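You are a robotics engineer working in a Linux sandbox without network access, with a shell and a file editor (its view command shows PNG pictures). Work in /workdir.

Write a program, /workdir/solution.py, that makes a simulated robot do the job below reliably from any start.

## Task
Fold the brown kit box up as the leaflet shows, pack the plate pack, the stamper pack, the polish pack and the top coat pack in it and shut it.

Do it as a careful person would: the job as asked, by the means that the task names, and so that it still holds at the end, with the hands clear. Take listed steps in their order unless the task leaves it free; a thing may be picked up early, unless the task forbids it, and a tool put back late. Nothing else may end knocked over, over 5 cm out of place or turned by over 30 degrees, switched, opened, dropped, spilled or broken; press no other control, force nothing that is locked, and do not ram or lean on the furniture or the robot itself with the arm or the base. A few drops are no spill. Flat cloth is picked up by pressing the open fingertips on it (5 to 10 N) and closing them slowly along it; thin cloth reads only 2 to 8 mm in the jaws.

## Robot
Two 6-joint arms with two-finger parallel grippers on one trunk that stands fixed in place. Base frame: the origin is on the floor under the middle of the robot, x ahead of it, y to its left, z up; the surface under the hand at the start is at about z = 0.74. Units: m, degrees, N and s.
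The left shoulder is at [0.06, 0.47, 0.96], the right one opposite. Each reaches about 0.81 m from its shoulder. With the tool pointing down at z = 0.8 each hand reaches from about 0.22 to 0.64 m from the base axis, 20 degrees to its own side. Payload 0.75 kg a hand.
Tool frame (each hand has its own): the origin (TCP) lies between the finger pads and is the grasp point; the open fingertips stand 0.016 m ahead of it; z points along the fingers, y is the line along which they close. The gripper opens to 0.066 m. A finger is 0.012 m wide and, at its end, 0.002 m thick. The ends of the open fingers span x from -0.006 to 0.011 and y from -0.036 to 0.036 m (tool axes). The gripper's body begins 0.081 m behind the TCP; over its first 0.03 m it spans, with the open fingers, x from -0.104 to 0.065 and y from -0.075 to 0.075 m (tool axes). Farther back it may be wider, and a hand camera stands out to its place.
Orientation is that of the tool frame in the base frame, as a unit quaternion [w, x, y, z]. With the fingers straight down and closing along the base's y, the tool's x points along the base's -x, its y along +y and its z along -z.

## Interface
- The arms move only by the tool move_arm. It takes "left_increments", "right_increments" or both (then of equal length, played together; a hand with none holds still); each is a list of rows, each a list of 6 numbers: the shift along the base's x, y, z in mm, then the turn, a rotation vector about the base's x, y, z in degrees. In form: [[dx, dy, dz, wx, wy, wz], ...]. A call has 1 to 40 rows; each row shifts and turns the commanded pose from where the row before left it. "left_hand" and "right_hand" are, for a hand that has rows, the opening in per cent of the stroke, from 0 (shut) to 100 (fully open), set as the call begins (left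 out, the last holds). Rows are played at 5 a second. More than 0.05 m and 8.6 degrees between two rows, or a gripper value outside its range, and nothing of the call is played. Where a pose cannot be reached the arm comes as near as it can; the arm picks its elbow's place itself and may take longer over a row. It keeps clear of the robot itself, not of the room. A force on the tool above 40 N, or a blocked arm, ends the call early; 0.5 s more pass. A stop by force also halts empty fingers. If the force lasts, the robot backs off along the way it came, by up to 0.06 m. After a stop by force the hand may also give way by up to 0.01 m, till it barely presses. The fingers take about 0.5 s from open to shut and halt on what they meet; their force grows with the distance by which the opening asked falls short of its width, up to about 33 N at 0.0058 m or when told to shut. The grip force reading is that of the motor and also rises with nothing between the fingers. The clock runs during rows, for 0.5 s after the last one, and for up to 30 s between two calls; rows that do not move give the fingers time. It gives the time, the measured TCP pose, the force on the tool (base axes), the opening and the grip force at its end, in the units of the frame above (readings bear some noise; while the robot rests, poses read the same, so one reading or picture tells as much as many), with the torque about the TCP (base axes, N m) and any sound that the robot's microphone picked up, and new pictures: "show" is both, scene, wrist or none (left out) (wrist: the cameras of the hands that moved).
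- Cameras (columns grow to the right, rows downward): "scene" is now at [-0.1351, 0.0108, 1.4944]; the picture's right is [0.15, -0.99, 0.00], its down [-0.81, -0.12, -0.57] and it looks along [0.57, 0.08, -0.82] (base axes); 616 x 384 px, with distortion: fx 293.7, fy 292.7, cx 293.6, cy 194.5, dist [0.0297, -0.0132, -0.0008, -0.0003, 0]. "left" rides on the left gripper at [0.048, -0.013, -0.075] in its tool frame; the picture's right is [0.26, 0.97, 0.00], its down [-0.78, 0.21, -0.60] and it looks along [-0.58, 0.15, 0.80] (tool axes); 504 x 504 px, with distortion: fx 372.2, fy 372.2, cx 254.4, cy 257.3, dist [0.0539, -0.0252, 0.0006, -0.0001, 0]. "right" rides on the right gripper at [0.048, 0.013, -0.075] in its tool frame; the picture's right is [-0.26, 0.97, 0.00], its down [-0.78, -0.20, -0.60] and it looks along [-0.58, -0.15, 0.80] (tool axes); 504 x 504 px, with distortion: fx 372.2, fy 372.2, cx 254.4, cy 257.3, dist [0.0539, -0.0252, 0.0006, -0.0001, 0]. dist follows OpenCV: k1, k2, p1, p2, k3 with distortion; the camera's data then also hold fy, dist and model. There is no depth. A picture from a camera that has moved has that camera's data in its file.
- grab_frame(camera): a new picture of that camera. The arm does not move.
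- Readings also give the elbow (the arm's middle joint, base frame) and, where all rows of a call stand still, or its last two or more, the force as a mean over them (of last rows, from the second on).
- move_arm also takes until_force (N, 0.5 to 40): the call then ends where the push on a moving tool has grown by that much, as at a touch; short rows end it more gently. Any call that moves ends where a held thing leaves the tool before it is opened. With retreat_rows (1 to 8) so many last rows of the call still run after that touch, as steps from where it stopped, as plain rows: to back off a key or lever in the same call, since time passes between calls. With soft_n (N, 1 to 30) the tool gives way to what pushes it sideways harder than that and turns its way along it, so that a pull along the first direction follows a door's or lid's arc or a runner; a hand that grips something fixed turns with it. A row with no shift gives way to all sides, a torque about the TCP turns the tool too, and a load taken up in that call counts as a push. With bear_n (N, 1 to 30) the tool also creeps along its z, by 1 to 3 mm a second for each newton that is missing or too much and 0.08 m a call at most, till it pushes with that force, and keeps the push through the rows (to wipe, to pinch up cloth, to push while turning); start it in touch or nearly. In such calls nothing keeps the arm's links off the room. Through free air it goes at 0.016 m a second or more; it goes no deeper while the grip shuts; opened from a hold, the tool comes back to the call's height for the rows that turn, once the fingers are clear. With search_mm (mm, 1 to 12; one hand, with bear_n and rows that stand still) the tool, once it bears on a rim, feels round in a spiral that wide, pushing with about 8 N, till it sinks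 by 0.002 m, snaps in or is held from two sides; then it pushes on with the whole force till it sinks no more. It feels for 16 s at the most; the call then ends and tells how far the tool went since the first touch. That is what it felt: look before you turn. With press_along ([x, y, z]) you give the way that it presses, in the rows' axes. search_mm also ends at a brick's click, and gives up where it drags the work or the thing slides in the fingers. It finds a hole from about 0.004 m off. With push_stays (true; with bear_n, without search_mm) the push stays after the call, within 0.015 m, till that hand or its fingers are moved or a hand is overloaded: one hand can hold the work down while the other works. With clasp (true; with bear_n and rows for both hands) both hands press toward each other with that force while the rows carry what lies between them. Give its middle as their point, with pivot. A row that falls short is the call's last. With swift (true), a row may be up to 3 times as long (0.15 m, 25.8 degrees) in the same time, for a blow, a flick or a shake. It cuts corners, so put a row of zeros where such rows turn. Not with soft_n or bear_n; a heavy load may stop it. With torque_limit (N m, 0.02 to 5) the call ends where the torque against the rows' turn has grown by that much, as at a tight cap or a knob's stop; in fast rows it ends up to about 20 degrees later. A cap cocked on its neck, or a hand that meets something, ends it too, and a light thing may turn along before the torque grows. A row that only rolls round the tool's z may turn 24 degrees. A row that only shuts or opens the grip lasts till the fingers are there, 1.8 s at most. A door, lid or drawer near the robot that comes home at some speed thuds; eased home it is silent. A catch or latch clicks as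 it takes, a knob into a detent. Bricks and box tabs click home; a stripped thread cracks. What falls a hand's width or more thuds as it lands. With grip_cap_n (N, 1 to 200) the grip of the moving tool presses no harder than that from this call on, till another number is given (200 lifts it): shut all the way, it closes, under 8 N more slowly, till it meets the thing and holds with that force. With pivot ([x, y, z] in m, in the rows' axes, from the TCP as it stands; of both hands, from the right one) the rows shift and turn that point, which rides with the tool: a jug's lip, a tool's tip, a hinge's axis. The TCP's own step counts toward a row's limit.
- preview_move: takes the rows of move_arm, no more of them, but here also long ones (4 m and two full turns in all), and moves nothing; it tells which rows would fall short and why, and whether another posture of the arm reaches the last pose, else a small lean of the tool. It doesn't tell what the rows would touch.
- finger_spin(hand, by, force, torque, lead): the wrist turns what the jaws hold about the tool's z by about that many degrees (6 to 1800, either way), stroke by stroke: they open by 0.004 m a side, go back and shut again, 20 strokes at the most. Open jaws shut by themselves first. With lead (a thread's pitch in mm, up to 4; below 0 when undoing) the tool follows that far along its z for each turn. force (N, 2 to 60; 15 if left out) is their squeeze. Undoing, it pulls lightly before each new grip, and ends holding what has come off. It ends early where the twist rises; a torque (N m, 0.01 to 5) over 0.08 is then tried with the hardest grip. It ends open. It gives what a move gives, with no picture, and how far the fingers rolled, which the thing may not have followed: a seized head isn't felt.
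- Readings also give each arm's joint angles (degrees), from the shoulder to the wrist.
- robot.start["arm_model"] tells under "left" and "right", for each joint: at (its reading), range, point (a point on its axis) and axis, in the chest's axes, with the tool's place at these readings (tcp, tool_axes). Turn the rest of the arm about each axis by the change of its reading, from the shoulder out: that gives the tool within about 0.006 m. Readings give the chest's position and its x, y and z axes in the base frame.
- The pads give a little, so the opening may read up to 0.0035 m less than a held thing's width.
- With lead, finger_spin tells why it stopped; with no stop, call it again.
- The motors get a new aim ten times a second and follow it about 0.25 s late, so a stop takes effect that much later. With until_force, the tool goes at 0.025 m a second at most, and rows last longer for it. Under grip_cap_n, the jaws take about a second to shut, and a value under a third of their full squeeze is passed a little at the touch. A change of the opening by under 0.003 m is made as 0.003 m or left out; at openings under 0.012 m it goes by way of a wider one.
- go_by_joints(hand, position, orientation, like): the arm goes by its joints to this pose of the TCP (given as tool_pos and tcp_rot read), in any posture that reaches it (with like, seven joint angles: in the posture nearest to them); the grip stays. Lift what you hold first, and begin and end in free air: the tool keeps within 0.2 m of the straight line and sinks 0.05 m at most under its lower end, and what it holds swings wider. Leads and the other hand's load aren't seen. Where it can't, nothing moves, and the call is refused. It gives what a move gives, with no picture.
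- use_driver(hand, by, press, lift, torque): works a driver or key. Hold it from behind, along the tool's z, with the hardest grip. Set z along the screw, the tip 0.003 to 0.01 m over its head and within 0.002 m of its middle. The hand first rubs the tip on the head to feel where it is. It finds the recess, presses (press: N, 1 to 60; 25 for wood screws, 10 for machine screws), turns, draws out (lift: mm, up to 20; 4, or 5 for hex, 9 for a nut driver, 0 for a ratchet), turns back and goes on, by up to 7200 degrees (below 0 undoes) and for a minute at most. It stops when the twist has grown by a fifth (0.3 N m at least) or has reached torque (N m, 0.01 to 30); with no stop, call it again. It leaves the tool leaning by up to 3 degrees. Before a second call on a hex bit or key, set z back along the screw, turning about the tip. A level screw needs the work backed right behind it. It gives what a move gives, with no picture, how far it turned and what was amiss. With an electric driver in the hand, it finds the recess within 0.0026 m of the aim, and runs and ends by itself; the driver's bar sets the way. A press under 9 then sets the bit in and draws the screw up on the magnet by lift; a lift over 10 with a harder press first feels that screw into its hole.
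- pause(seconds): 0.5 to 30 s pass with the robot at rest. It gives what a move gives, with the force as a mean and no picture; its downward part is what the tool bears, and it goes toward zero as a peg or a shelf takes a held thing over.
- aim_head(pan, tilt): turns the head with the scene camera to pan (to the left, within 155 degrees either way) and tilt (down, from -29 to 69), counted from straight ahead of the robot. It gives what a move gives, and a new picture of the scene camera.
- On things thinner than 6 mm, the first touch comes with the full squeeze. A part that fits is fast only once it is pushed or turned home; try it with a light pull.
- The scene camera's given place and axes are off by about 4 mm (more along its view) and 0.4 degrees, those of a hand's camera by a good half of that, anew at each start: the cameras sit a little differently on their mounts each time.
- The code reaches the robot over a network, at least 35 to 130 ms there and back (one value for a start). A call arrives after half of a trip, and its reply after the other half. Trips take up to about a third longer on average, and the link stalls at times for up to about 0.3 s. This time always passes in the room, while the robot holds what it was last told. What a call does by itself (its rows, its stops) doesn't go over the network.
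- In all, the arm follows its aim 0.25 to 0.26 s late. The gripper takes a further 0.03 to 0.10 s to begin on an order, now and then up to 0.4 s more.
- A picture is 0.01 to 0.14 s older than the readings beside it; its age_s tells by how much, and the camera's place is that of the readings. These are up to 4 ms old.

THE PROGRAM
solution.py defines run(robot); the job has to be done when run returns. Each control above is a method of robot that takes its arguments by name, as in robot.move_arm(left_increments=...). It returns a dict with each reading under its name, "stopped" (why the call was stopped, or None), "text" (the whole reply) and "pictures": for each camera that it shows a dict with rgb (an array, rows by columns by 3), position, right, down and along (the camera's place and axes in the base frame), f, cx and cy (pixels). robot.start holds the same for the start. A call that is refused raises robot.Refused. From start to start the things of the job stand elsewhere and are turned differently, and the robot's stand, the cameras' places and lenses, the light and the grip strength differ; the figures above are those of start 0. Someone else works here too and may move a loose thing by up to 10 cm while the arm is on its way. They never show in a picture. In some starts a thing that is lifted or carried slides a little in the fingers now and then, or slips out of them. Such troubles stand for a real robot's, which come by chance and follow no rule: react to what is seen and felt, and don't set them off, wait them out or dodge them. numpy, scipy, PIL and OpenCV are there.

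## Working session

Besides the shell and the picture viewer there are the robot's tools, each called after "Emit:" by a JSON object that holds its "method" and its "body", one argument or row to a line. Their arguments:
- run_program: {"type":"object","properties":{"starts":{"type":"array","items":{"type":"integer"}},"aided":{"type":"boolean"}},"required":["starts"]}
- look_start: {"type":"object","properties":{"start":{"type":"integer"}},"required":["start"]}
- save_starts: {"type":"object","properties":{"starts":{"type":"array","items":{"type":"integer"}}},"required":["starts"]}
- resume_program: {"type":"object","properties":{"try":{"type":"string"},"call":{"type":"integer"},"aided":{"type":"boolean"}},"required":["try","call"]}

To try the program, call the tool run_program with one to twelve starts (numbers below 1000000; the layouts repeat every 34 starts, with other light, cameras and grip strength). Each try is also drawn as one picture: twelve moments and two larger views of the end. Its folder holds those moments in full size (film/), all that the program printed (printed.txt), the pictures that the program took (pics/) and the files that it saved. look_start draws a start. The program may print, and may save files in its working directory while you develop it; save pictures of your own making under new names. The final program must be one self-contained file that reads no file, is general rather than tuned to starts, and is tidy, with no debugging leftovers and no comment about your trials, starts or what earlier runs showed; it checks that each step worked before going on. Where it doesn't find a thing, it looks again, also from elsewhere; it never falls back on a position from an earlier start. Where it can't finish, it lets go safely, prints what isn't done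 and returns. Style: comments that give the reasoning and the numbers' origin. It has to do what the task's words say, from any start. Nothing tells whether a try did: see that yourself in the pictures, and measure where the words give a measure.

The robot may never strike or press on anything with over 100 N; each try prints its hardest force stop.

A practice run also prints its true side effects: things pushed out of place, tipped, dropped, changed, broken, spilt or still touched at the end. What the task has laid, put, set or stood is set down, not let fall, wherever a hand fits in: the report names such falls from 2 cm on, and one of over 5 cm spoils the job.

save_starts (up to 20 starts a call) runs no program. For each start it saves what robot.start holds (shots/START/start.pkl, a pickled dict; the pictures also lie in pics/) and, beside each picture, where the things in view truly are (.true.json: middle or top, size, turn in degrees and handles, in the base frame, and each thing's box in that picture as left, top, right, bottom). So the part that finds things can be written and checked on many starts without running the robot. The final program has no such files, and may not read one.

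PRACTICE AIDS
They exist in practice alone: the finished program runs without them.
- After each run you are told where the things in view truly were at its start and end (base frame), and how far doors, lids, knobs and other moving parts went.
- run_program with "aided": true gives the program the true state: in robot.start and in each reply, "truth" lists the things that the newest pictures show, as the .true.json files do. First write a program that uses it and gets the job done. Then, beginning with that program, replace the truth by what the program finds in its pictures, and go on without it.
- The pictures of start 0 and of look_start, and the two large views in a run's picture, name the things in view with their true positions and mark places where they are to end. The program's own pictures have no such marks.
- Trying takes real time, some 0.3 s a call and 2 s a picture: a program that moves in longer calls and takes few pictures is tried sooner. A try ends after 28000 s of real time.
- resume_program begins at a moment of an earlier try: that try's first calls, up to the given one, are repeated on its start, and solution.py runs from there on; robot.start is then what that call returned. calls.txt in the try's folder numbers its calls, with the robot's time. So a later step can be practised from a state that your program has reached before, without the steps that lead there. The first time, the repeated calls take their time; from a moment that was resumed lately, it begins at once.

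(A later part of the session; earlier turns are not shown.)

Emit:
{"method": "run_program", "body": {
  "starts": [0],
  "aided": true
}}

```text
start 0: the program ran to its end; ended at 26 s after 12 calls; force stops 0; side effects: none; picture: runs/003_start0/film.png
truly, at the start (base frame, m): brown kit box middle [0.338, 0.119, 0.741], turned 4.0 degrees; plate pack middle [0.475, -0.374, 0.749], turned -14.0 degrees; brown kit box inside top [0.338, 0.121, 0.742], turned 4.0 degrees; stamper pack middle [0.29, -0.239, 0.753], turned -48.0 degrees; polish pack middle [0.557, 0.337, 0.753], turned 129.0 degrees; top coat pack middle [0.557, 0.517, 0.753], turned 156.0 degrees; brown kit box inner wall middle [0.349, -0.057, 0.741], turned to -0.0 degrees (shut 90.0, open 0.0); brown kit box wall top middle [0.347, -0.029, 0.741], turned to -0.0 degrees (shut 90.0, open 0.0); brown kit box front wall middle [0.346, -0.001, 0.741], turned to -0.0 degrees (shut 90.0, open 0.0); brown kit box left front ear middle [0.229, -0.009, 0.741], turned to -0.0 degrees (shut 90.0, open 0.0); brown kit box right front ear middle [0.462, 0.005, 0.741], turned to -0.0 degrees (shut 90.0, open 0.0); brown kit box right lid wing middle [0.431, 0.367, 0.741], turned to 0.0 degrees (shut 90.0, open 0.0); brown kit box lid middle [0.323, 0.357, 0.741], turned to 0.0 degrees (shut 90.0, open 0.0); brown kit box right back ear middle [0.447, 0.246, 0.741], turned to 0.0 degrees (shut 90.0, open 0.0); brown kit box back wall middle [0.331, 0.24, 0.741], turned to -0.0 degrees (shut 90.0, open 0.0); brown kit box left side middle [0.221, 0.112, 0.741], turned to -0.0 degrees (shut 90.0, open 0.0)
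truly, at the end (base frame, m): brown kit box middle [0.338, 0.119, 0.741], turned 4.0 degrees; plate pack middle [0.475, -0.374, 0.749], turned -14.0 degrees; brown kit box inside top [0.338, 0.121, 0.742], turned 4.0 degrees; stamper pack middle [0.29, -0.239, 0.753], turned -48.0 degrees; polish pack middle [0.557, 0.337, 0.753], turned 129.0 degrees; top coat pack middle [0.557, 0.517, 0.753], turned 156.0 degrees; brown kit box front wall middle [0.346, -0.001, 0.741], turned to -0.0 degrees (shut 90.0, open 0.0); brown kit box wall top middle [0.347, -0.029, 0.741], turned to -0.0 degrees (shut 90.0, open 0.0); brown kit box inner wall middle [0.349, -0.057, 0.741], turned to -0.0 degrees (shut 90.0, open 0.0); brown kit box left front ear middle [0.229, -0.009, 0.741], turned to -0.0 degrees (shut 90.0, open 0.0); brown kit box right front ear middle [0.462, 0.005, 0.741], turned to -0.0 degrees (shut 90.0, open 0.0); brown kit box left side middle [0.221, 0.112, 0.741], turned to -0.0 degrees (shut 90.0, open 0.0); brown kit box right side middle [0.455, 0.127, 0.741], turned to 0.0 degrees (shut 90.0, open 0.0); brown kit box back wall middle [0.331, 0.24, 0.741], turned to -0.0 degrees (shut 90.0, open 0.0); brown kit box left back ear middle [0.214, 0.232, 0.741], turned to 0.0 degrees (shut 90.0, open 0.0); brown kit box right back ear middle [0.447, 0.246, 0.741], turned to 0.0 degrees (shut 90.0, open 0.0)
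truly, parts that move: brown kit box inner wall turns from 90 (shut) to 0 (open) degrees: -0 at the start, -0 to -0 on the way, -0 at the end; brown kit box wall top turns from 90 (shut) to 0 (open) degrees: -0 at the start, -0 to -0 on the way, -0 at the end; brown kit box front wall turns from 90 (shut) to 0 (open) degrees: -0 at the start, -0 to -0 on the way, -0 at the end; brown kit box left front ear turns from 90 (shut) to 0 (open) degrees: -0 at the start, -0 to -0 on the way, -0 at the end; brown kit box right front ear turns from 90 (shut) to 0 (open) degrees: -0 at the start, -0 to -0 on the way, -0 at the end; brown kit box right lid wing turns from 90 (shut) to 0 (open) degrees: 0 at the start, 0 to 0 on the way, 0 at the end; brown kit box lid turns from 90 (shut) to 0 (open) degrees: 0 at the start, 0 to 0 on the way, 0 at the end; brown kit box right back ear turns from 90 (shut) to 0 (open) degrees: 0 at the start, 0 to 0 on the way, 0 at the end
.0}, {'name': 'stamper pack', 'centre': [0.29, -0.239, 0.753], 'size': [0.06, 0.032, 0.026], 'yaw': -48.0, 'tilt': 0, 'foot_top_z': [0.74, 0.766]}, {'name': 'polish pack', 'centre': [0.557, 0.337, 0.753], 'size': [0.07, 0.028, 0.026], 'yaw': 129.0, 'tilt': 0, 'foot_top_z': [0.74, 0.766]}, {'name': 'top coat pack', 'centre': [0.557, 0.517, 0.753], 'size': [0.07, 0.028, 0.026], 'yaw': 156.0, 'tilt': 0, 'foot_top_z': [0.74, 0.766]}, {'name': 'brown kit box front wall', 'centre': [0.346, -0.001, 0.741], 'moves': 'turns', 'axis': [-1.0, -0.06, 0.0], 'pivot': [0.344, 0.025, 0.741], 'now': -0.0, 'shut_open': [90.0, 0.0]}, {'name': 'brown kit box wall top', 'centre': [0.347, -0.029, 0.741], 'moves': 'turns', 'axis': [-1.0, -0.06, 0.0], 'pivot': [0.347, -0.027, 0.741], 'now': -0.0, 'shut_open': [90.0, 0.0]}, {'name': 'brown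 kit box inner wall', 'centre': [0.349, -0.057, 0.741], 'handles': [[0.35, -0.075, 0.741]], 'moves': 'turns', 'axis': [-1.0, -0.06, 0.0], 'pivot': [0.348, -0.032, 0.741], 'now': -0.0, 'shut_open': [90.0, 0.0]}, {'name': 'brown kit box left front ear', 'centre': [0.229, -0.009, 0.741], 'handles': [[0.241, -0.031, 0.741]], 'moves': 'turns', 'axis': [-1.0, -0.06, 0.0], 'pivot': [0.227, 0.02, 0.741], 'now': -0.0, 'shut_open': [90.0, 0.0]}, {'name': 'brown kit box right front ear', 'centre': [0.462, 0.005, 0.741], 'handles': [[0.459, -0.018, 0.741]], 'moves': 'turns', 'axis': [-1.0, -0.06, 0.0], 'pivot': [0.461, 0.035, 0.741], 'now': -0.0, 'shut_open': [90.0, 0.0]}, {'name': 'brown kit box left side', 'centre': [0.221, 0.112, 0.741], 'moves': 'turns', 'axis': [-0.06, 1.0, 0.0], 'pivot': [0.247, 0.114, 0.741], 'now': -0.0, 'shut_open': [90.0, 0.0]}, {'name': 'brown kit box right side', 'centre': [0.455, 0.127, 0.741], 'moves': 'turns', 'axis': [0.06, -1.0, 0.0], 'pivot': [0.429, 0.125, 0.741], 'now': 0.0, 'shut_open': [90.0, 0.0]}, {'name': 'brown kit box back wall', 'centre': [0.331, 0.24, 0.741], 'moves': 'turns', 'axis': [1.0, 0.06, 0.0], 'pivot': [0.332, 0.214, 0.741], 'now': -0.0, 'shut_open': [90.0, 0.0]}, {'name': 'brown kit box left back ear', 'centre': [0.214, 0.232, 0.741], 'handles': [[0.224, 0.254, 0.741]], 'moves': 'turns', 'axis': [1.0, 0.06, 0.0], 'pivot': [0.215, 0.204, 0.741], 'now': 0.0, 'shut_open': [90.0, 0.0]}, {'name': 'brown kit box right back ear', 'centre': [0.447, 0.246, 0.741], 'handles': [[0.442, 0.267, 0.741]], 'moves': 'turns', 'axis': [1.0, 0.06, 0.0], 'pivot': [0.45, 0.219, 0.741], 'now': 0.0, 'shut_open': [90.0, 0.0]}]
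```

```bash
cd /workdir; ls -R runs/003_start0 | head -70; cut -c1-220 runs/003_start0/printed.txt; cat runs/003_start0/calls.txt | cut -c1-200
```

```text
runs/003_start0:
calls.txt
film
film.png
pics
printed.txt
solution.py

runs/003_start0/film:
00_0s.png
01_3s.png
02_3s.png
03_9s.png
04_14s.png
05_14s.png
06_21s.png
07_21s.png
08_24s.png
09_26s.png
10_26s.png
11_26s.png

runs/003_start0/pics:
000_left.json
000_left.png
000_right.json
000_right.png
000_scene.json
000_scene.png
001_right.json
001_right.png
001_scene.json
001_scene.png
002_left.json
002_left.png
003_left.json
003_left.png
004_left.json
004_left.png
006_left.json
006_left.png
007_left.json
007_left.png
008_left.json
008_left.png
010_left.json
010_left.png
011_left.json
011_left.png
012_left.json
012_left.png
012_scene.json
012_scene.png
013_left.json
013_left.png
013_scene.json
013_scene.png
014_left.json
014_left.png
014_scene.json
014_scene.png
right [ 0.35 -0.3   1.  ] [0.3512, -0.2977, 1.0047] None [30.4, -3.0, 0.0, 104.2, 0.3, 78.8, 30.2] [8.6, 6.1, 3.9]
clock: 2.6
left_tool_pos: [0.3842, 0.3256, 1.0482]
left_tcp_rot: [-0.009, 0.001, 1.0, 0.005]
left_contact_force: [-3.6, 1.0, -1.9]
left_mean force: [-2.4, 1.69, -2.0]
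left_wrist_torque: [-0.09, -0.07, -0.03]
left_finger_gap: 0.0659
left_finger_force: 0.1
left_joint angles: [24.0, -0.1, 0.0, 92.4, 0.0, 88.8, 23.9]
left_elbow: [0.1142, 0.446, 1.2602]
right_tool_pos: [0.3512, -0.2977, 1.0047]
right_tcp_rot: [-0.001, -0.001, 1.0, 0.003]
right_contact_force: [8.6, 6.1, 3.9]
right_mean force: [8.05, 5.47, 2.41]
right_wrist_torque: [-0.16, 0.07, -0.14]
right_finger_gap: 0.0659
right_finger_force: 0.1
right_joint angles: [30.4, -3.0, 0.0, 104.2, 0.3, 78.8, 30.2]
right_elbow: [0.098, -0.448, 1.2628]
right joints allow a turn about the tool's z of: [140.0, -200.0]
chest position: [0.0003, 0.0, 0.9599]
chest axes: [[1.0, 0.0, 0.0], [0.0, 1.0, 0.0], [0.0, 0.0, 1.0]]
head pan, tilt: [8.5, 55.2]
left [0.5  0.2  0.92] [0.4951, 0.2054, 0.9141] None [38.4, 20.3, 0.0, 95.9, -27.3, 43.4, 55.1] [-8.5, 7.6, 0.4]
left [0.52 0.1  0.92] [0.517, 0.1047, 0.9146] None [45.8, 35.8, 0.0, 69.8, -26.1, 55.9, 56.8] [-11.4, 11.9, -2.2]
left [0.55 0.2  0.93] [0.5498, 0.2029, 0.9165] None [34.5, 28.4, 0.0, 82.0, -22.9, 47.7, 46.8] [13.4, -9.5, -1.5]
left [0.55 0.12 0.93] [0.5497, 0.1239, 0.9239] None [41.7, 37.6, 0.0, 64.7, -23.4, 57.2, 50.6] [-12.2, 12.2, -0.3]
left [0.55 0.04 0.93] [0.5501, 0.0418, 0.9215] None [47.8, 56.0, 0.0, 30.9, -23.1, 73.8, 50.5] [-17.3, 18.9, -2.9]
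left [0.55 0.2  0.86] [0.5472, 0.2005, 0.8461] None [34.9, 34.2, 0.0, 86.7, -27.7, 38.2, 53.7] [11.9, -9.4, -3.6]
left [0.55 0.12 0.86] [0.5462, 0.1249, 0.8538] None [41.9, 41.6, 0.0, 71.5, -27.4, 47.5, 56.7] [-11.7, 11.8, 2.1]
left [0.55 0.04 0.86] [0.5469, 0.0424, 0.8522] None [48.0, 56.6, 0.0, 43.1, -25.3, 62.3, 56.4] [-16.4, 17.4, 1.9]
left [0.33 0.4  0.95] [0.3336, 0.3992, 0.9502] None [11.5, 2.7, 0.0, 110.7, 4.2, 86.3, 10.9] [11.3, -3.0, 0.0]
left [0.33 0.2  0.95] [0.3289, 0.2034, 0.9523] None [38.5, 16.7, 0.0, 90.7, 11.9, 88.4, 36.7] [-9.3, 8.2, -2.1]
left [0.33 0.   0.95] [0.3312, 0.0029, 0.9468] None [54.2, 57.9, 0.0, 19.4, 16.9, 114.0, 59.9] [-10.2, 13.3, -1.9]
[{'name': 'brown kit box', 'centre': [0.338, 0.119, 0.741], 'size': [0.182, 0.189, 0.002], 'yaw': 4.0, 'tilt': 0, 'foot_top_z': [0.74, 0.742]}, {'name': 'plate pack', 'centre': [0.475, -0.374, 0.749], 'size': [0.125, 0.0
1 2.6 s move_arm
2 5.2 s move_arm
3 7.0 s move_arm
4 8.7 s move_arm
5 10.3 s move_arm
6 11.9 s move_arm
7 14.1 s move_arm
8 15.6 s move_arm
9 17.2 s move_arm
10 21.2 s move_arm
11 23.6 s move_arm
12 26.2 s move_arm
```

View /workdir/runs/003_start0/film.png

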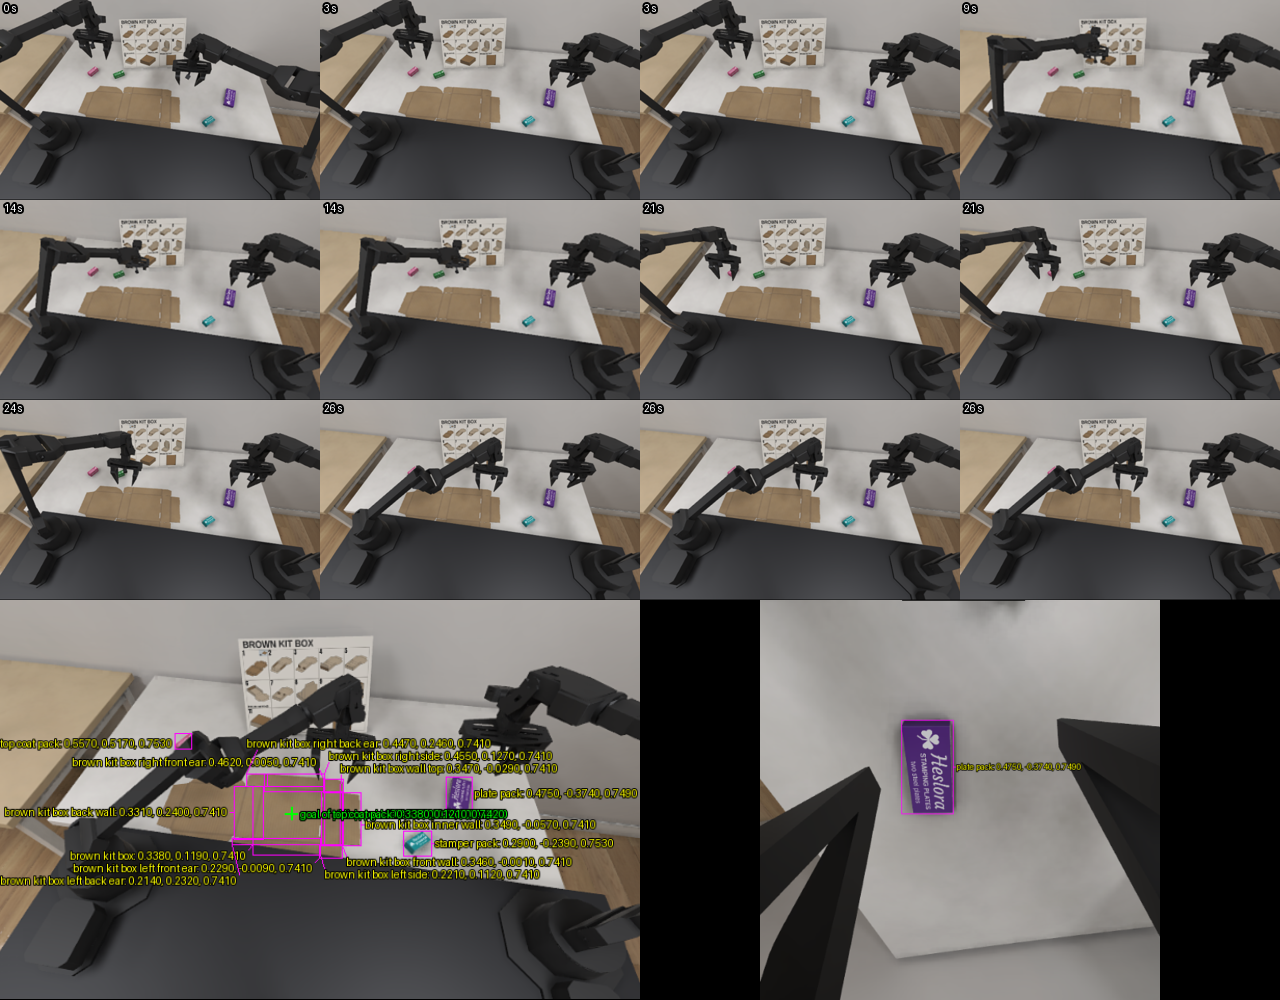

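```bash
cd /workdir; cat > mont.py <<'EOF'
import sys
from PIL import Image, ImageDraw
def mont(files,out,cols=3,scale=1.0,rot=False):
    ims=[Image.open(f).convert('RGB') for f in files]
    if rot: ims=[i.rotate(180) if i.size[0]==i.size[1] else i for i in ims]
    ims=[i.resize((int(i.size[0]*scale),int(i.size[1]*scale)),Image.LANCZOS) for i in ims]
    W=max(i.size[0] for i in ims);H=max(i.size[1] for i in ims)
    rows=(len(ims)+cols-1)//cols
    m=Image.new('RGB',(W*cols,H*rows))
    for k,(i,f) in enumerate(zip(ims,files)):
        ImageDraw.Draw(i).text((3,3),f.split('/')[-1][:-4],fill=(255,0,0))
        m.paste(i,((k%cols)*W,(k//cols)*H))
    m.save(out)
if __name__=='__main__':
    mont(sys.argv[4:],sys.argv[1],int(sys.argv[2]),float(sys.argv[3]),True)
EOF
P=runs/003_start0/pics; python3 mont.py v/a.png 3 1.2 $P/00[2-8]_left.png
```

```text
(no output)
```

View /workdir/v/a.png

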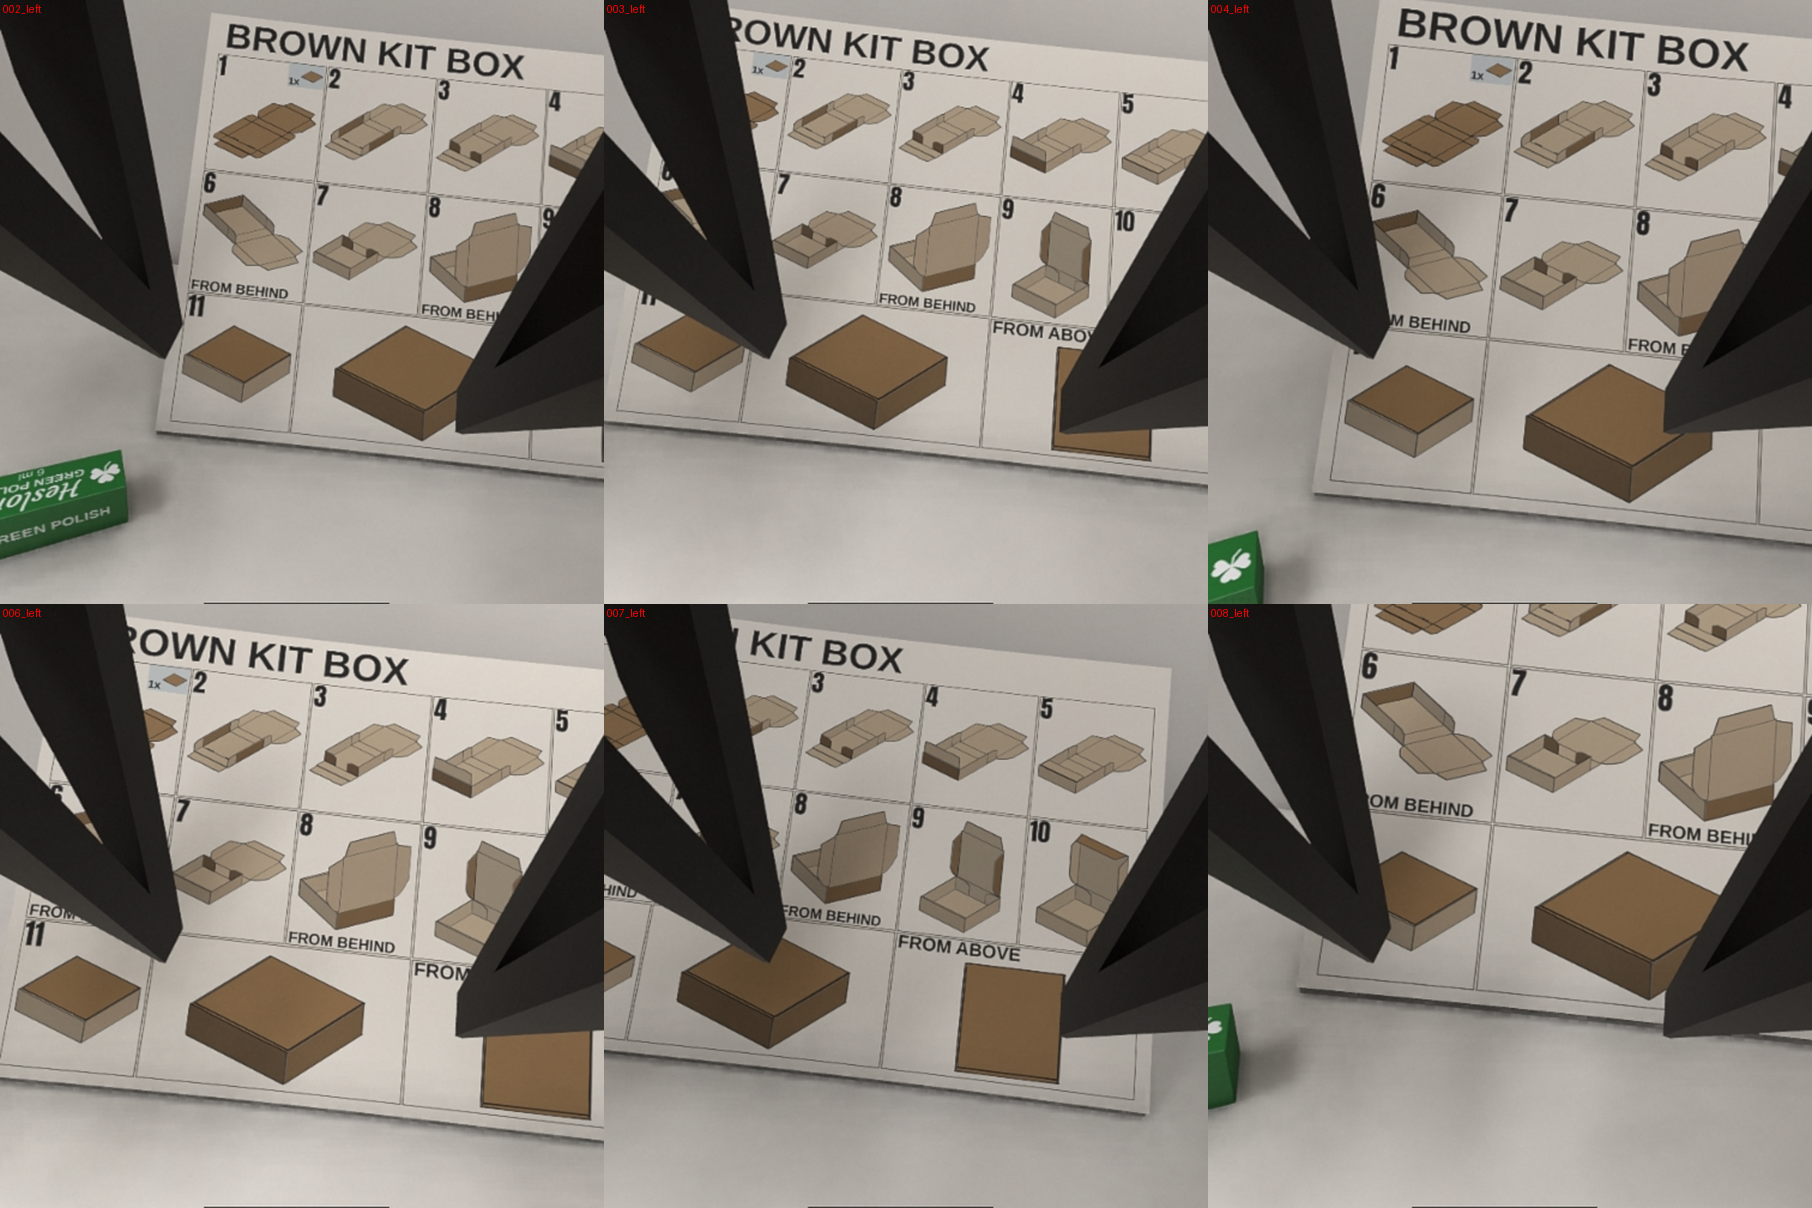

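```bash
cd /workdir; P=runs/003_start0/pics; python3 -c "
from PIL import Image
a=Image.open('$P/006_left.png').rotate(180).crop((130,50,490,300)).resize((1440,1000),Image.LANCZOS);a.save('v/a.png')
"; python3 mont.py v/b.png 3 1.2 $P/01[234]_left.png
```

```text
(no output)
```

View /workdir/v/a.png

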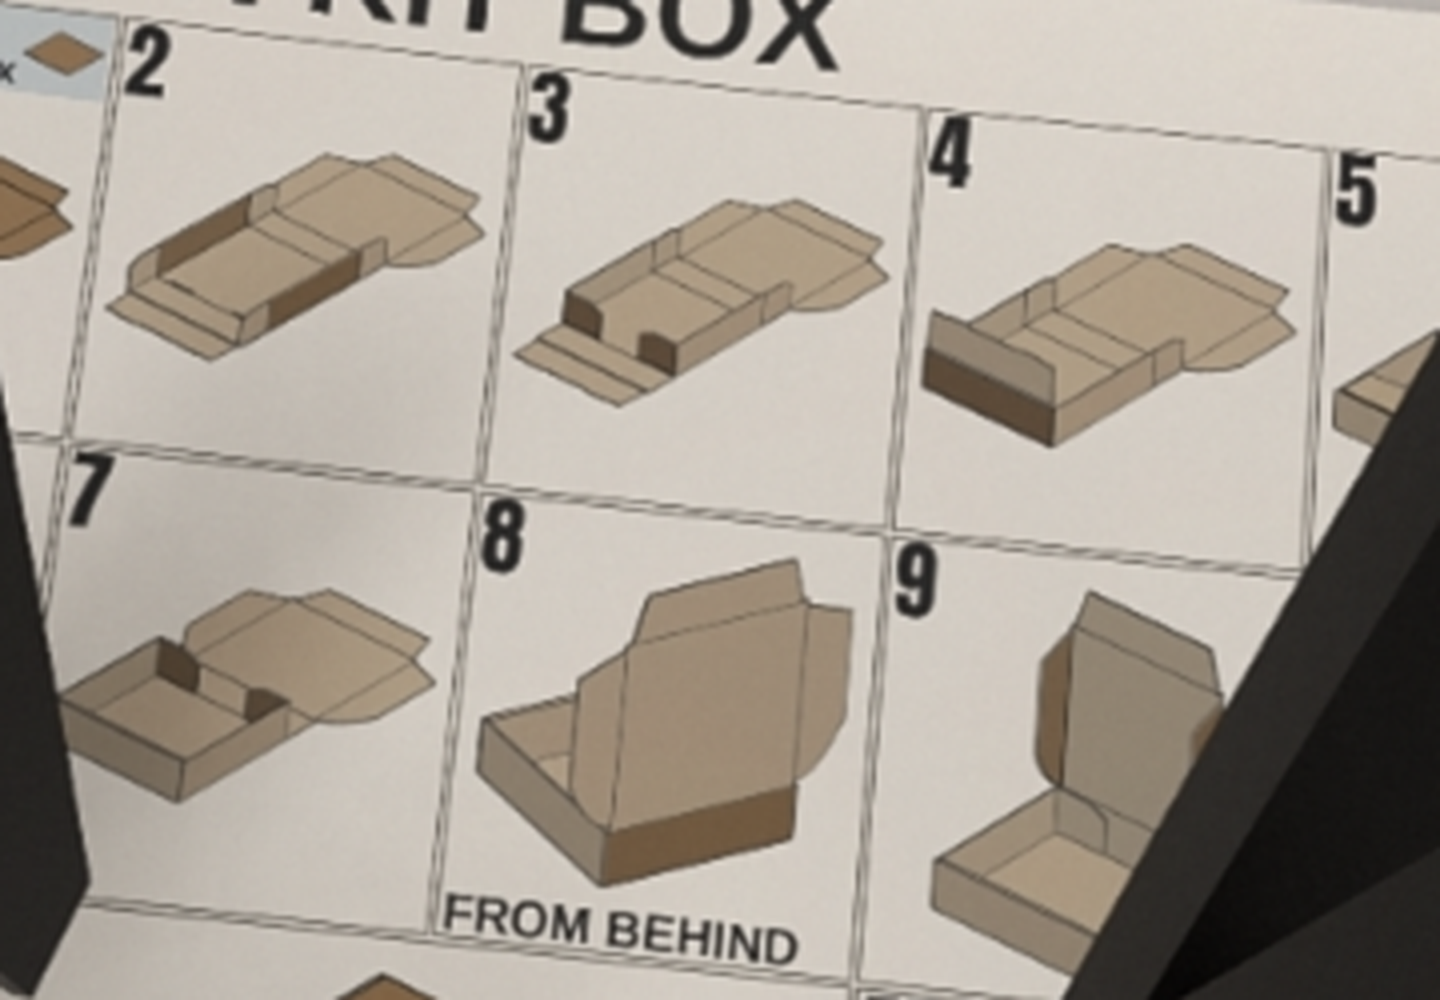

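View /workdir/v/b.png

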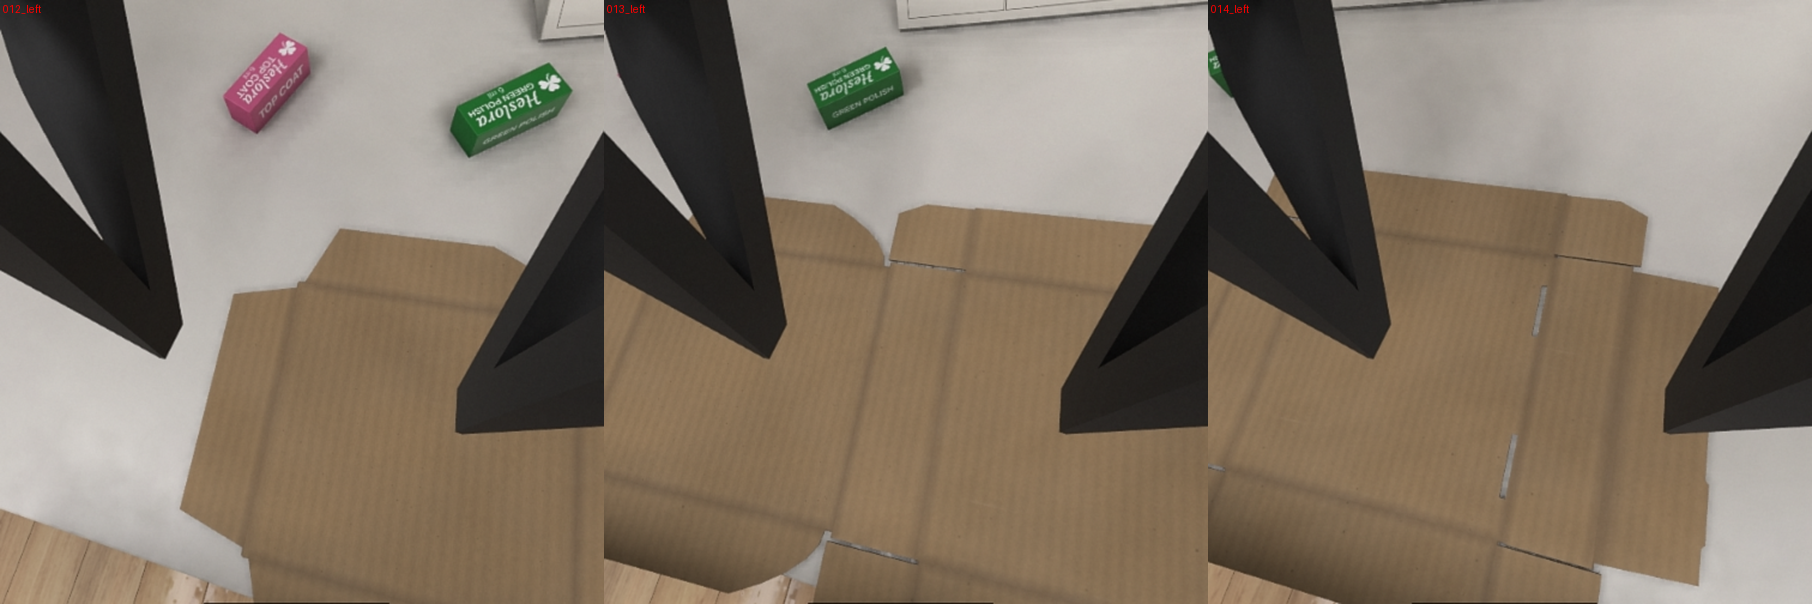

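```bash
cd /workdir; cat > geo.py <<'EOF'
import json,numpy as np,pickle,cv2
D={}
Y={}
for i in range(34):
    th={}
    for c in ['scene','left','right']:
        for x in json.load(open(f'shots/{i}/pics/000_{c}.true.json'))['things']: th[x['name']]=x
    b=th['brown kit box']; c=np.array(b['centre'])
    # refine yaw
    far=th.get('brown kit box lid') or th['brown kit box back wall']; nr=th.get('brown kit box inner wall',b)
    d=np.array(far['centre'])-nr['centre']; yaw=np.arctan2(d[1],d[0])-np.pi/2
    Y[i]=(c[0],c[1],yaw)
    R=np.array([[np.cos(yaw),-np.sin(yaw),0],[np.sin(yaw),np.cos(yaw),0],[0,0,1]])
    for n,x in th.items():
        if not n.startswith('brown'): continue
        for k in('centre','pivot','top'):
            if k in x: D.setdefault((n,k),[]).append(R.T@(np.array(x[k])-c))
        if 'handles' in x: D.setdefault((n,'h'),[]).append(R.T@(np.array(x['handles'][0])-c))
        if 'axis' in x: D.setdefault((n,'axis'),[]).append(R.T@np.array(x['axis'])/1000)
        if 'shut_open' in x: D.setdefault((n,'so'),[]).append(np.array(x['shut_open'])/1000)
for k in sorted(D): print(k,np.round(np.mean(D[k],0)*1000,1),np.round(np.std(D[k],0)*1000,1))
pickle.dump(Y,open('poses.pkl','wb'))
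EOF
python3 geo.py
cat > ortho.py <<'EOF'
import numpy as np,cv2,pickle
def proj(p,P):
    d=P-p['position']; x=d@p['right']; y=d@p['down']; z=d@p['along']
    x=x/z;y=y/z;k1,k2,p1,p2,k3=p['dist'];r2=x*x+y*y;s=1+k1*r2+k2*r2*r2+k3*r2**3
    return np.stack([p['cx']+p['f']*(x*s+2*p1*x*y+p2*(r2+2*x*x)),p['cy']+p['fy']*(y*s+p1*(r2+2*y*y)+2*p2*x*y)],-1)
if __name__=='__main__':
    Y=pickle.load(open('poses.pkl','rb'))
    xs=np.arange(-170,170,.5);ys=np.arange(-230,410,.5)
    YY,XX=np.meshgrid(ys,xs)
    ims=[]
    for i in range(34):
        s=pickle.load(open(f'shots/{i}/start.pkl','rb'));p=s['pictures']['scene']
        cx,cy,a=Y[i]
        P=np.stack([cx+(XX*np.cos(a)-YY*np.sin(a))/1000,cy+(XX*np.sin(a)+YY*np.cos(a))/1000,XX*0+.7415],-1)
        uv=proj(p,P).astype(np.float32)
        im=cv2.remap(p['rgb'],uv[...,0],uv[...,1],cv2.INTER_CUBIC).astype(np.float32)
        im/=np.median(im[240:440,360:560].reshape(-1,3),0)
        ims.append(im)
    ref=ims[1][...,1]; al=[]
    for it in range(2):
        al=[]
        for im in ims:
            W=np.eye(2,3,dtype=np.float32)
            try:
                _,W=cv2.findTransformECC(np.clip(ref,.7,1.5),np.clip(im[...,1],.7,1.5),W,cv2.MOTION_AFFINE,(3,50,1e-4),None,5)
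                al.append(cv2.warpAffine(im,W,im.shape[1::-1],flags=cv2.WARP_INVERSE_MAP|cv2.INTER_LINEAR))
            except Exception as e: pass
        m=np.median(al,0); ref=m[...,1].astype(np.float32)
    o=np.clip(m*[150,120,85],0,255).astype(np.uint8)[...,::-1].copy()
    for y in range(-200,400,50): cv2.line(o,(int((y+230)*2),0),(int((y+230)*2),12),(0,0,255));cv2.putText(o,str(y),(int((y+230)*2),24),0,.4,(0,0,255))
    for x in range(-150,170,50): cv2.line(o,(0,int((x+170)*2)),(12,int((x+170)*2)),(0,0,255));cv2.putText(o,str(x),(14,int((x+170)*2)),0,.4,(0,0,255))
    cv2.imwrite('v/a.png',o)
EOF
python3 ortho.py
```

```text
('brown kit box', 'centre') [0. 0. 0.] [0. 0. 0.]
('brown kit box back wall', 'axis') [ 1. -0.  0.] [0. 0. 0.]
('brown kit box back wall', 'centre') [  0.  120.7   0. ] [0.4 0.4 0. ]
('brown kit box back wall', 'pivot') [ 0.  94.6  0. ] [0.4 0.3 0. ]
('brown kit box back wall', 'so') [90.  0.] [0. 0.]
('brown kit box front wall', 'axis') [-1.  0.  0.] [0. 0. 0.]
('brown kit box front wall', 'centre') [-1.000e-01 -1.207e+02  0.000e+00] [0.4 0.4 0. ]
('brown kit box front wall', 'pivot') [ -0.  -94.7   0. ] [0.4 0.5 0. ]
('brown kit box front wall', 'so') [90.  0.] [0. 0.]
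('brown kit box inner wall', 'axis') [-1. -0.  0.] [0. 0. 0.]
('brown kit box inner wall', 'centre') [  -0. -177.    0.] [0.3 0.4 0. ]
('brown kit box inner wall', 'h') [-1.000e-01 -1.948e+02  0.000e+00] [0.5 0.3 0. ]
('brown kit box inner wall', 'pivot') [  -0.  -151.4    0. ] [0.4 0.4 0. ]
('brown kit box inner wall', 'so') [90.  0.] [0. 0.]
('brown kit box inside', 'top') [-0.   1.3  1. ] [0.4 0.4 0. ]
('brown kit box left back ear', 'axis') [ 1. -0.  0.] [0. 0. 0.]
('brown kit box left back ear', 'centre') [-116.7  119.9    0. ] [0.3 0.3 0. ]
('brown kit box left back ear', 'h') [-105.9  141.2    0. ] [0.4 0.5 0. ]
('brown kit box left back ear', 'pivot') [-117.5   92.1    0. ] [0.4 0.4 0. ]
('brown kit box left back ear', 'so') [90.  0.] [0. 0.]
('brown kit box left front ear', 'axis') [-1.  0.  0.] [0. 0. 0.]
('brown kit box left front ear', 'centre') [-116.9 -121.4    0. ] [0.4 0.5 0. ]
('brown kit box left front ear', 'h') [-106.2 -144.     0. ] [0.4 0.4 0. ]
('brown kit box left front ear', 'pivot') [-117.5  -92.1    0. ] [0.4 0.3 0. ]
('brown kit box left front ear', 'so') [90.  0.] [0. 0.]
('brown kit box left lid wing', 'axis') [0. 1. 0.] [0. 0. 0.]
('brown kit box left lid wing', 'centre') [-108.2  241.5    0. ] [0.5 0.4 0. ]
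('brown kit box left lid wing', 'h') [-124.4  254.     0. ] [0.5 0.5 0. ]
('brown kit box left lid wing', 'pivot') [-87.3 238.1   0. ] [0.5 0.5 0. ]
('brown kit box left lid wing', 'so') [90.  0.] [0. 0.]
('brown kit box left side', 'axis') [0. 1. 0.] [0. 0. 0.]
('brown kit box left side', 'centre') [-117.1    0.3    0. ] [0.4 0.4 0. ]
('brown kit box left side', 'pivot') [-91.1   0.1   0. ] [0.4 0.5 0. ]
('brown kit box left side', 'so') [90.  0.] [0. 0.]
('brown kit box lid', 'axis') [ 1. -0.  0.] [0. 0. 0.]
('brown kit box lid', 'centre') [ -0.  237.8   0. ] [0.3 0.5 0. ]
('brown kit box lid', 'pivot') [ -0.  146.7   0. ] [0.4 0.4 0. ]
('brown kit box lid', 'so') [90.  0.] [0. 0.]
('brown kit box lid flap', 'axis') [1. 0. 0.] [0. 0. 0.]
('brown kit box lid flap', 'centre') [2.000e-01 3.508e+02 0.000e+00] [0.3 0.4 0. ]
('brown kit box lid flap', 'h') [2.000e-01 3.657e+02 0.000e+00] [0.6 0.5 0. ]
('brown kit box lid flap', 'pivot') [1.000e-01 3.287e+02 0.000e+00] [0.6 0.5 0. ]
('brown kit box lid flap', 'so') [90.  0.] [0. 0.]
('brown kit box right back ear', 'axis') [ 1. -0.  0.] [0. 0. 0.]
('brown kit box right back ear', 'centre') [116.8 120.    0. ] [0.4 0.5 0. ]
('brown kit box right back ear', 'h') [112.7 141.2   0. ] [0.3 0.5 0. ]
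('brown kit box right back ear', 'pivot') [117.4  92.    0. ] [0.4 0.5 0. ]
('brown kit box right back ear', 'so') [90.  0.] [0. 0.]
('brown kit box right front ear', 'axis') [-1.  0.  0.] [0. 0. 0.]
('brown kit box right front ear', 'centre') [ 116.7 -121.5    0. ] [0.3 0.5 0. ]
('brown kit box right front ear', 'h') [ 112.4 -144.2    0. ] [0.3 0.5 0. ]
('brown kit box right front ear', 'pivot') [117.5 -92.2   0. ] [0.5 0.4 0. ]
('brown kit box right front ear', 'so') [90.  0.] [0. 0.]
('brown kit box right lid wing', 'axis') [-0. -1.  0.] [0. 0. 0.]
('brown kit box right lid wing', 'centre') [108.3 241.6   0. ] [0.4 0.4 0. ]
('brown kit box right lid wing', 'h') [124.6 253.8   0. ] [0.4 0.5 0. ]
('brown kit box right lid wing', 'pivot') [ 87.6 238.1   0. ] [0.5 0.5 0. ]
('brown kit box right lid wing', 'so') [90.  0.] [0. 0.]
('brown kit box right side', 'axis') [ 0. -1.  0.] [0. 0. 0.]
('brown kit box right side', 'centre') [117.2   0.    0. ] [0.4 0.3 0. ]
('brown kit box right side', 'pivot') [91.  -0.1  0. ] [0.4 0.4 0. ]
('brown kit box right side', 'so') [90.  0.] [0. 0.]
('brown kit box wall top', 'axis') [-1.  0.  0.] [0. 0. 0.]
('brown kit box wall top', 'centre') [-1.00e-01 -1.49e+02  0.00e+00] [0.5 0.5 0. ]
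('brown kit box wall top', 'pivot') [-1.000e-01 -1.466e+02  0.000e+00] [0.5 0.5 0. ]
('brown kit box wall top', 'so') [90.  0.] [0. 0.]
```

View /workdir/v/a.png

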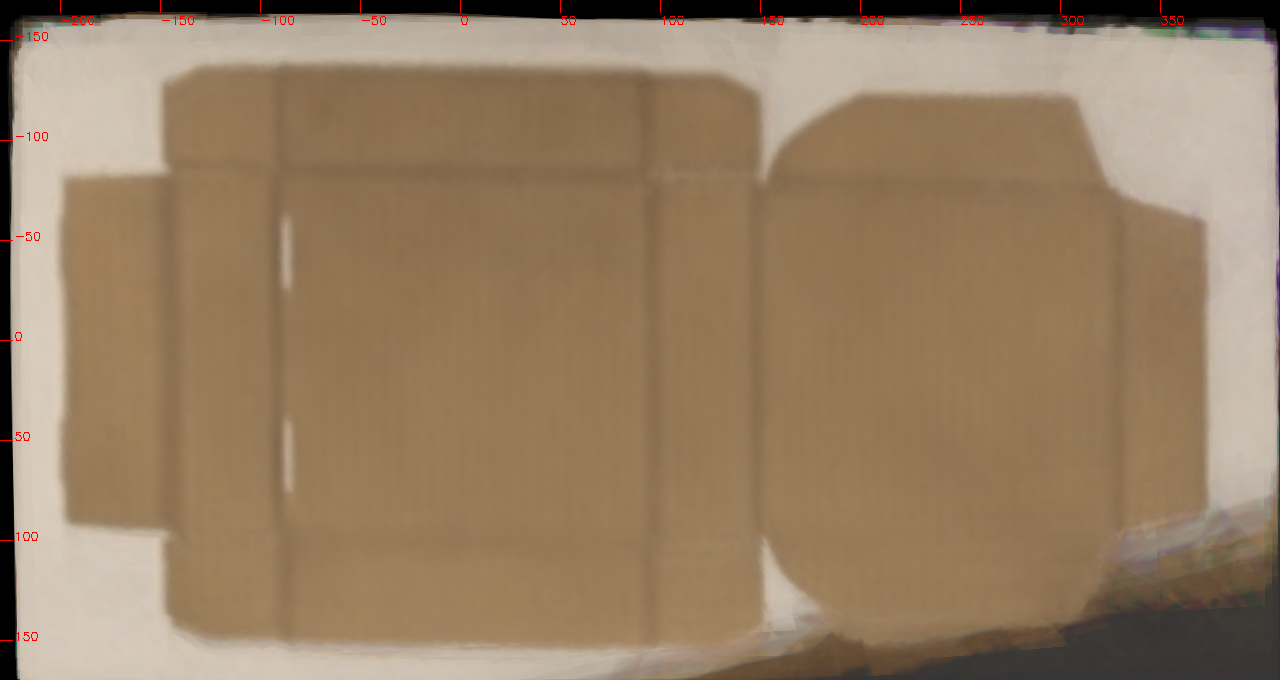

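```bash
cd /workdir; cat > top.py <<'EOF'
import numpy as np,cv2,pickle,sys
from ortho import proj
def top(p,z=0.74,res=3):
    xs=np.arange(1000,50,-res);ys=np.arange(900,-900,-res)
    YY,XX=np.meshgrid(ys,xs)
    uv=proj(p,np.stack([XX/1000,YY/1000,XX*0+z],-1)).astype(np.float32)
    o=cv2.remap(p['rgb'],uv[...,0],uv[...,1],cv2.INTER_LINEAR)[...,::-1].copy()
    for x in range(100,1000,100): r=int((1000-x)/res); o[r,::4]=(0,0,255); cv2.putText(o,str(x),(2,r),0,.35,(0,0,255))
    for y in range(-800,900,200): r=int((900-y)/res); o[::4,r]=(0,0,255); cv2.putText(o,str(y),(r,10),0,.35,(0,0,255))
    return o
if __name__=='__main__':
    ims=[]
    for i in [0,1,2,4,5,7,13,17,20,22,27]:
        o=top(pickle.load(open(f'shots/{i}/start.pkl','rb'))['pictures']['scene']);cv2.putText(o,str(i),(40,40),0,1,(255,0,0));ims.append(o)
    ims.append(top(pickle.load(open(f'shots/3/start.pkl','rb'))['pictures']['scene'],0.893))
    cv2.imwrite('v/a.png',np.vstack([np.hstack(ims[k:k+3]) for k in range(0,12,3)]))
EOF
python3 top.py
```

```text
(no output)
```

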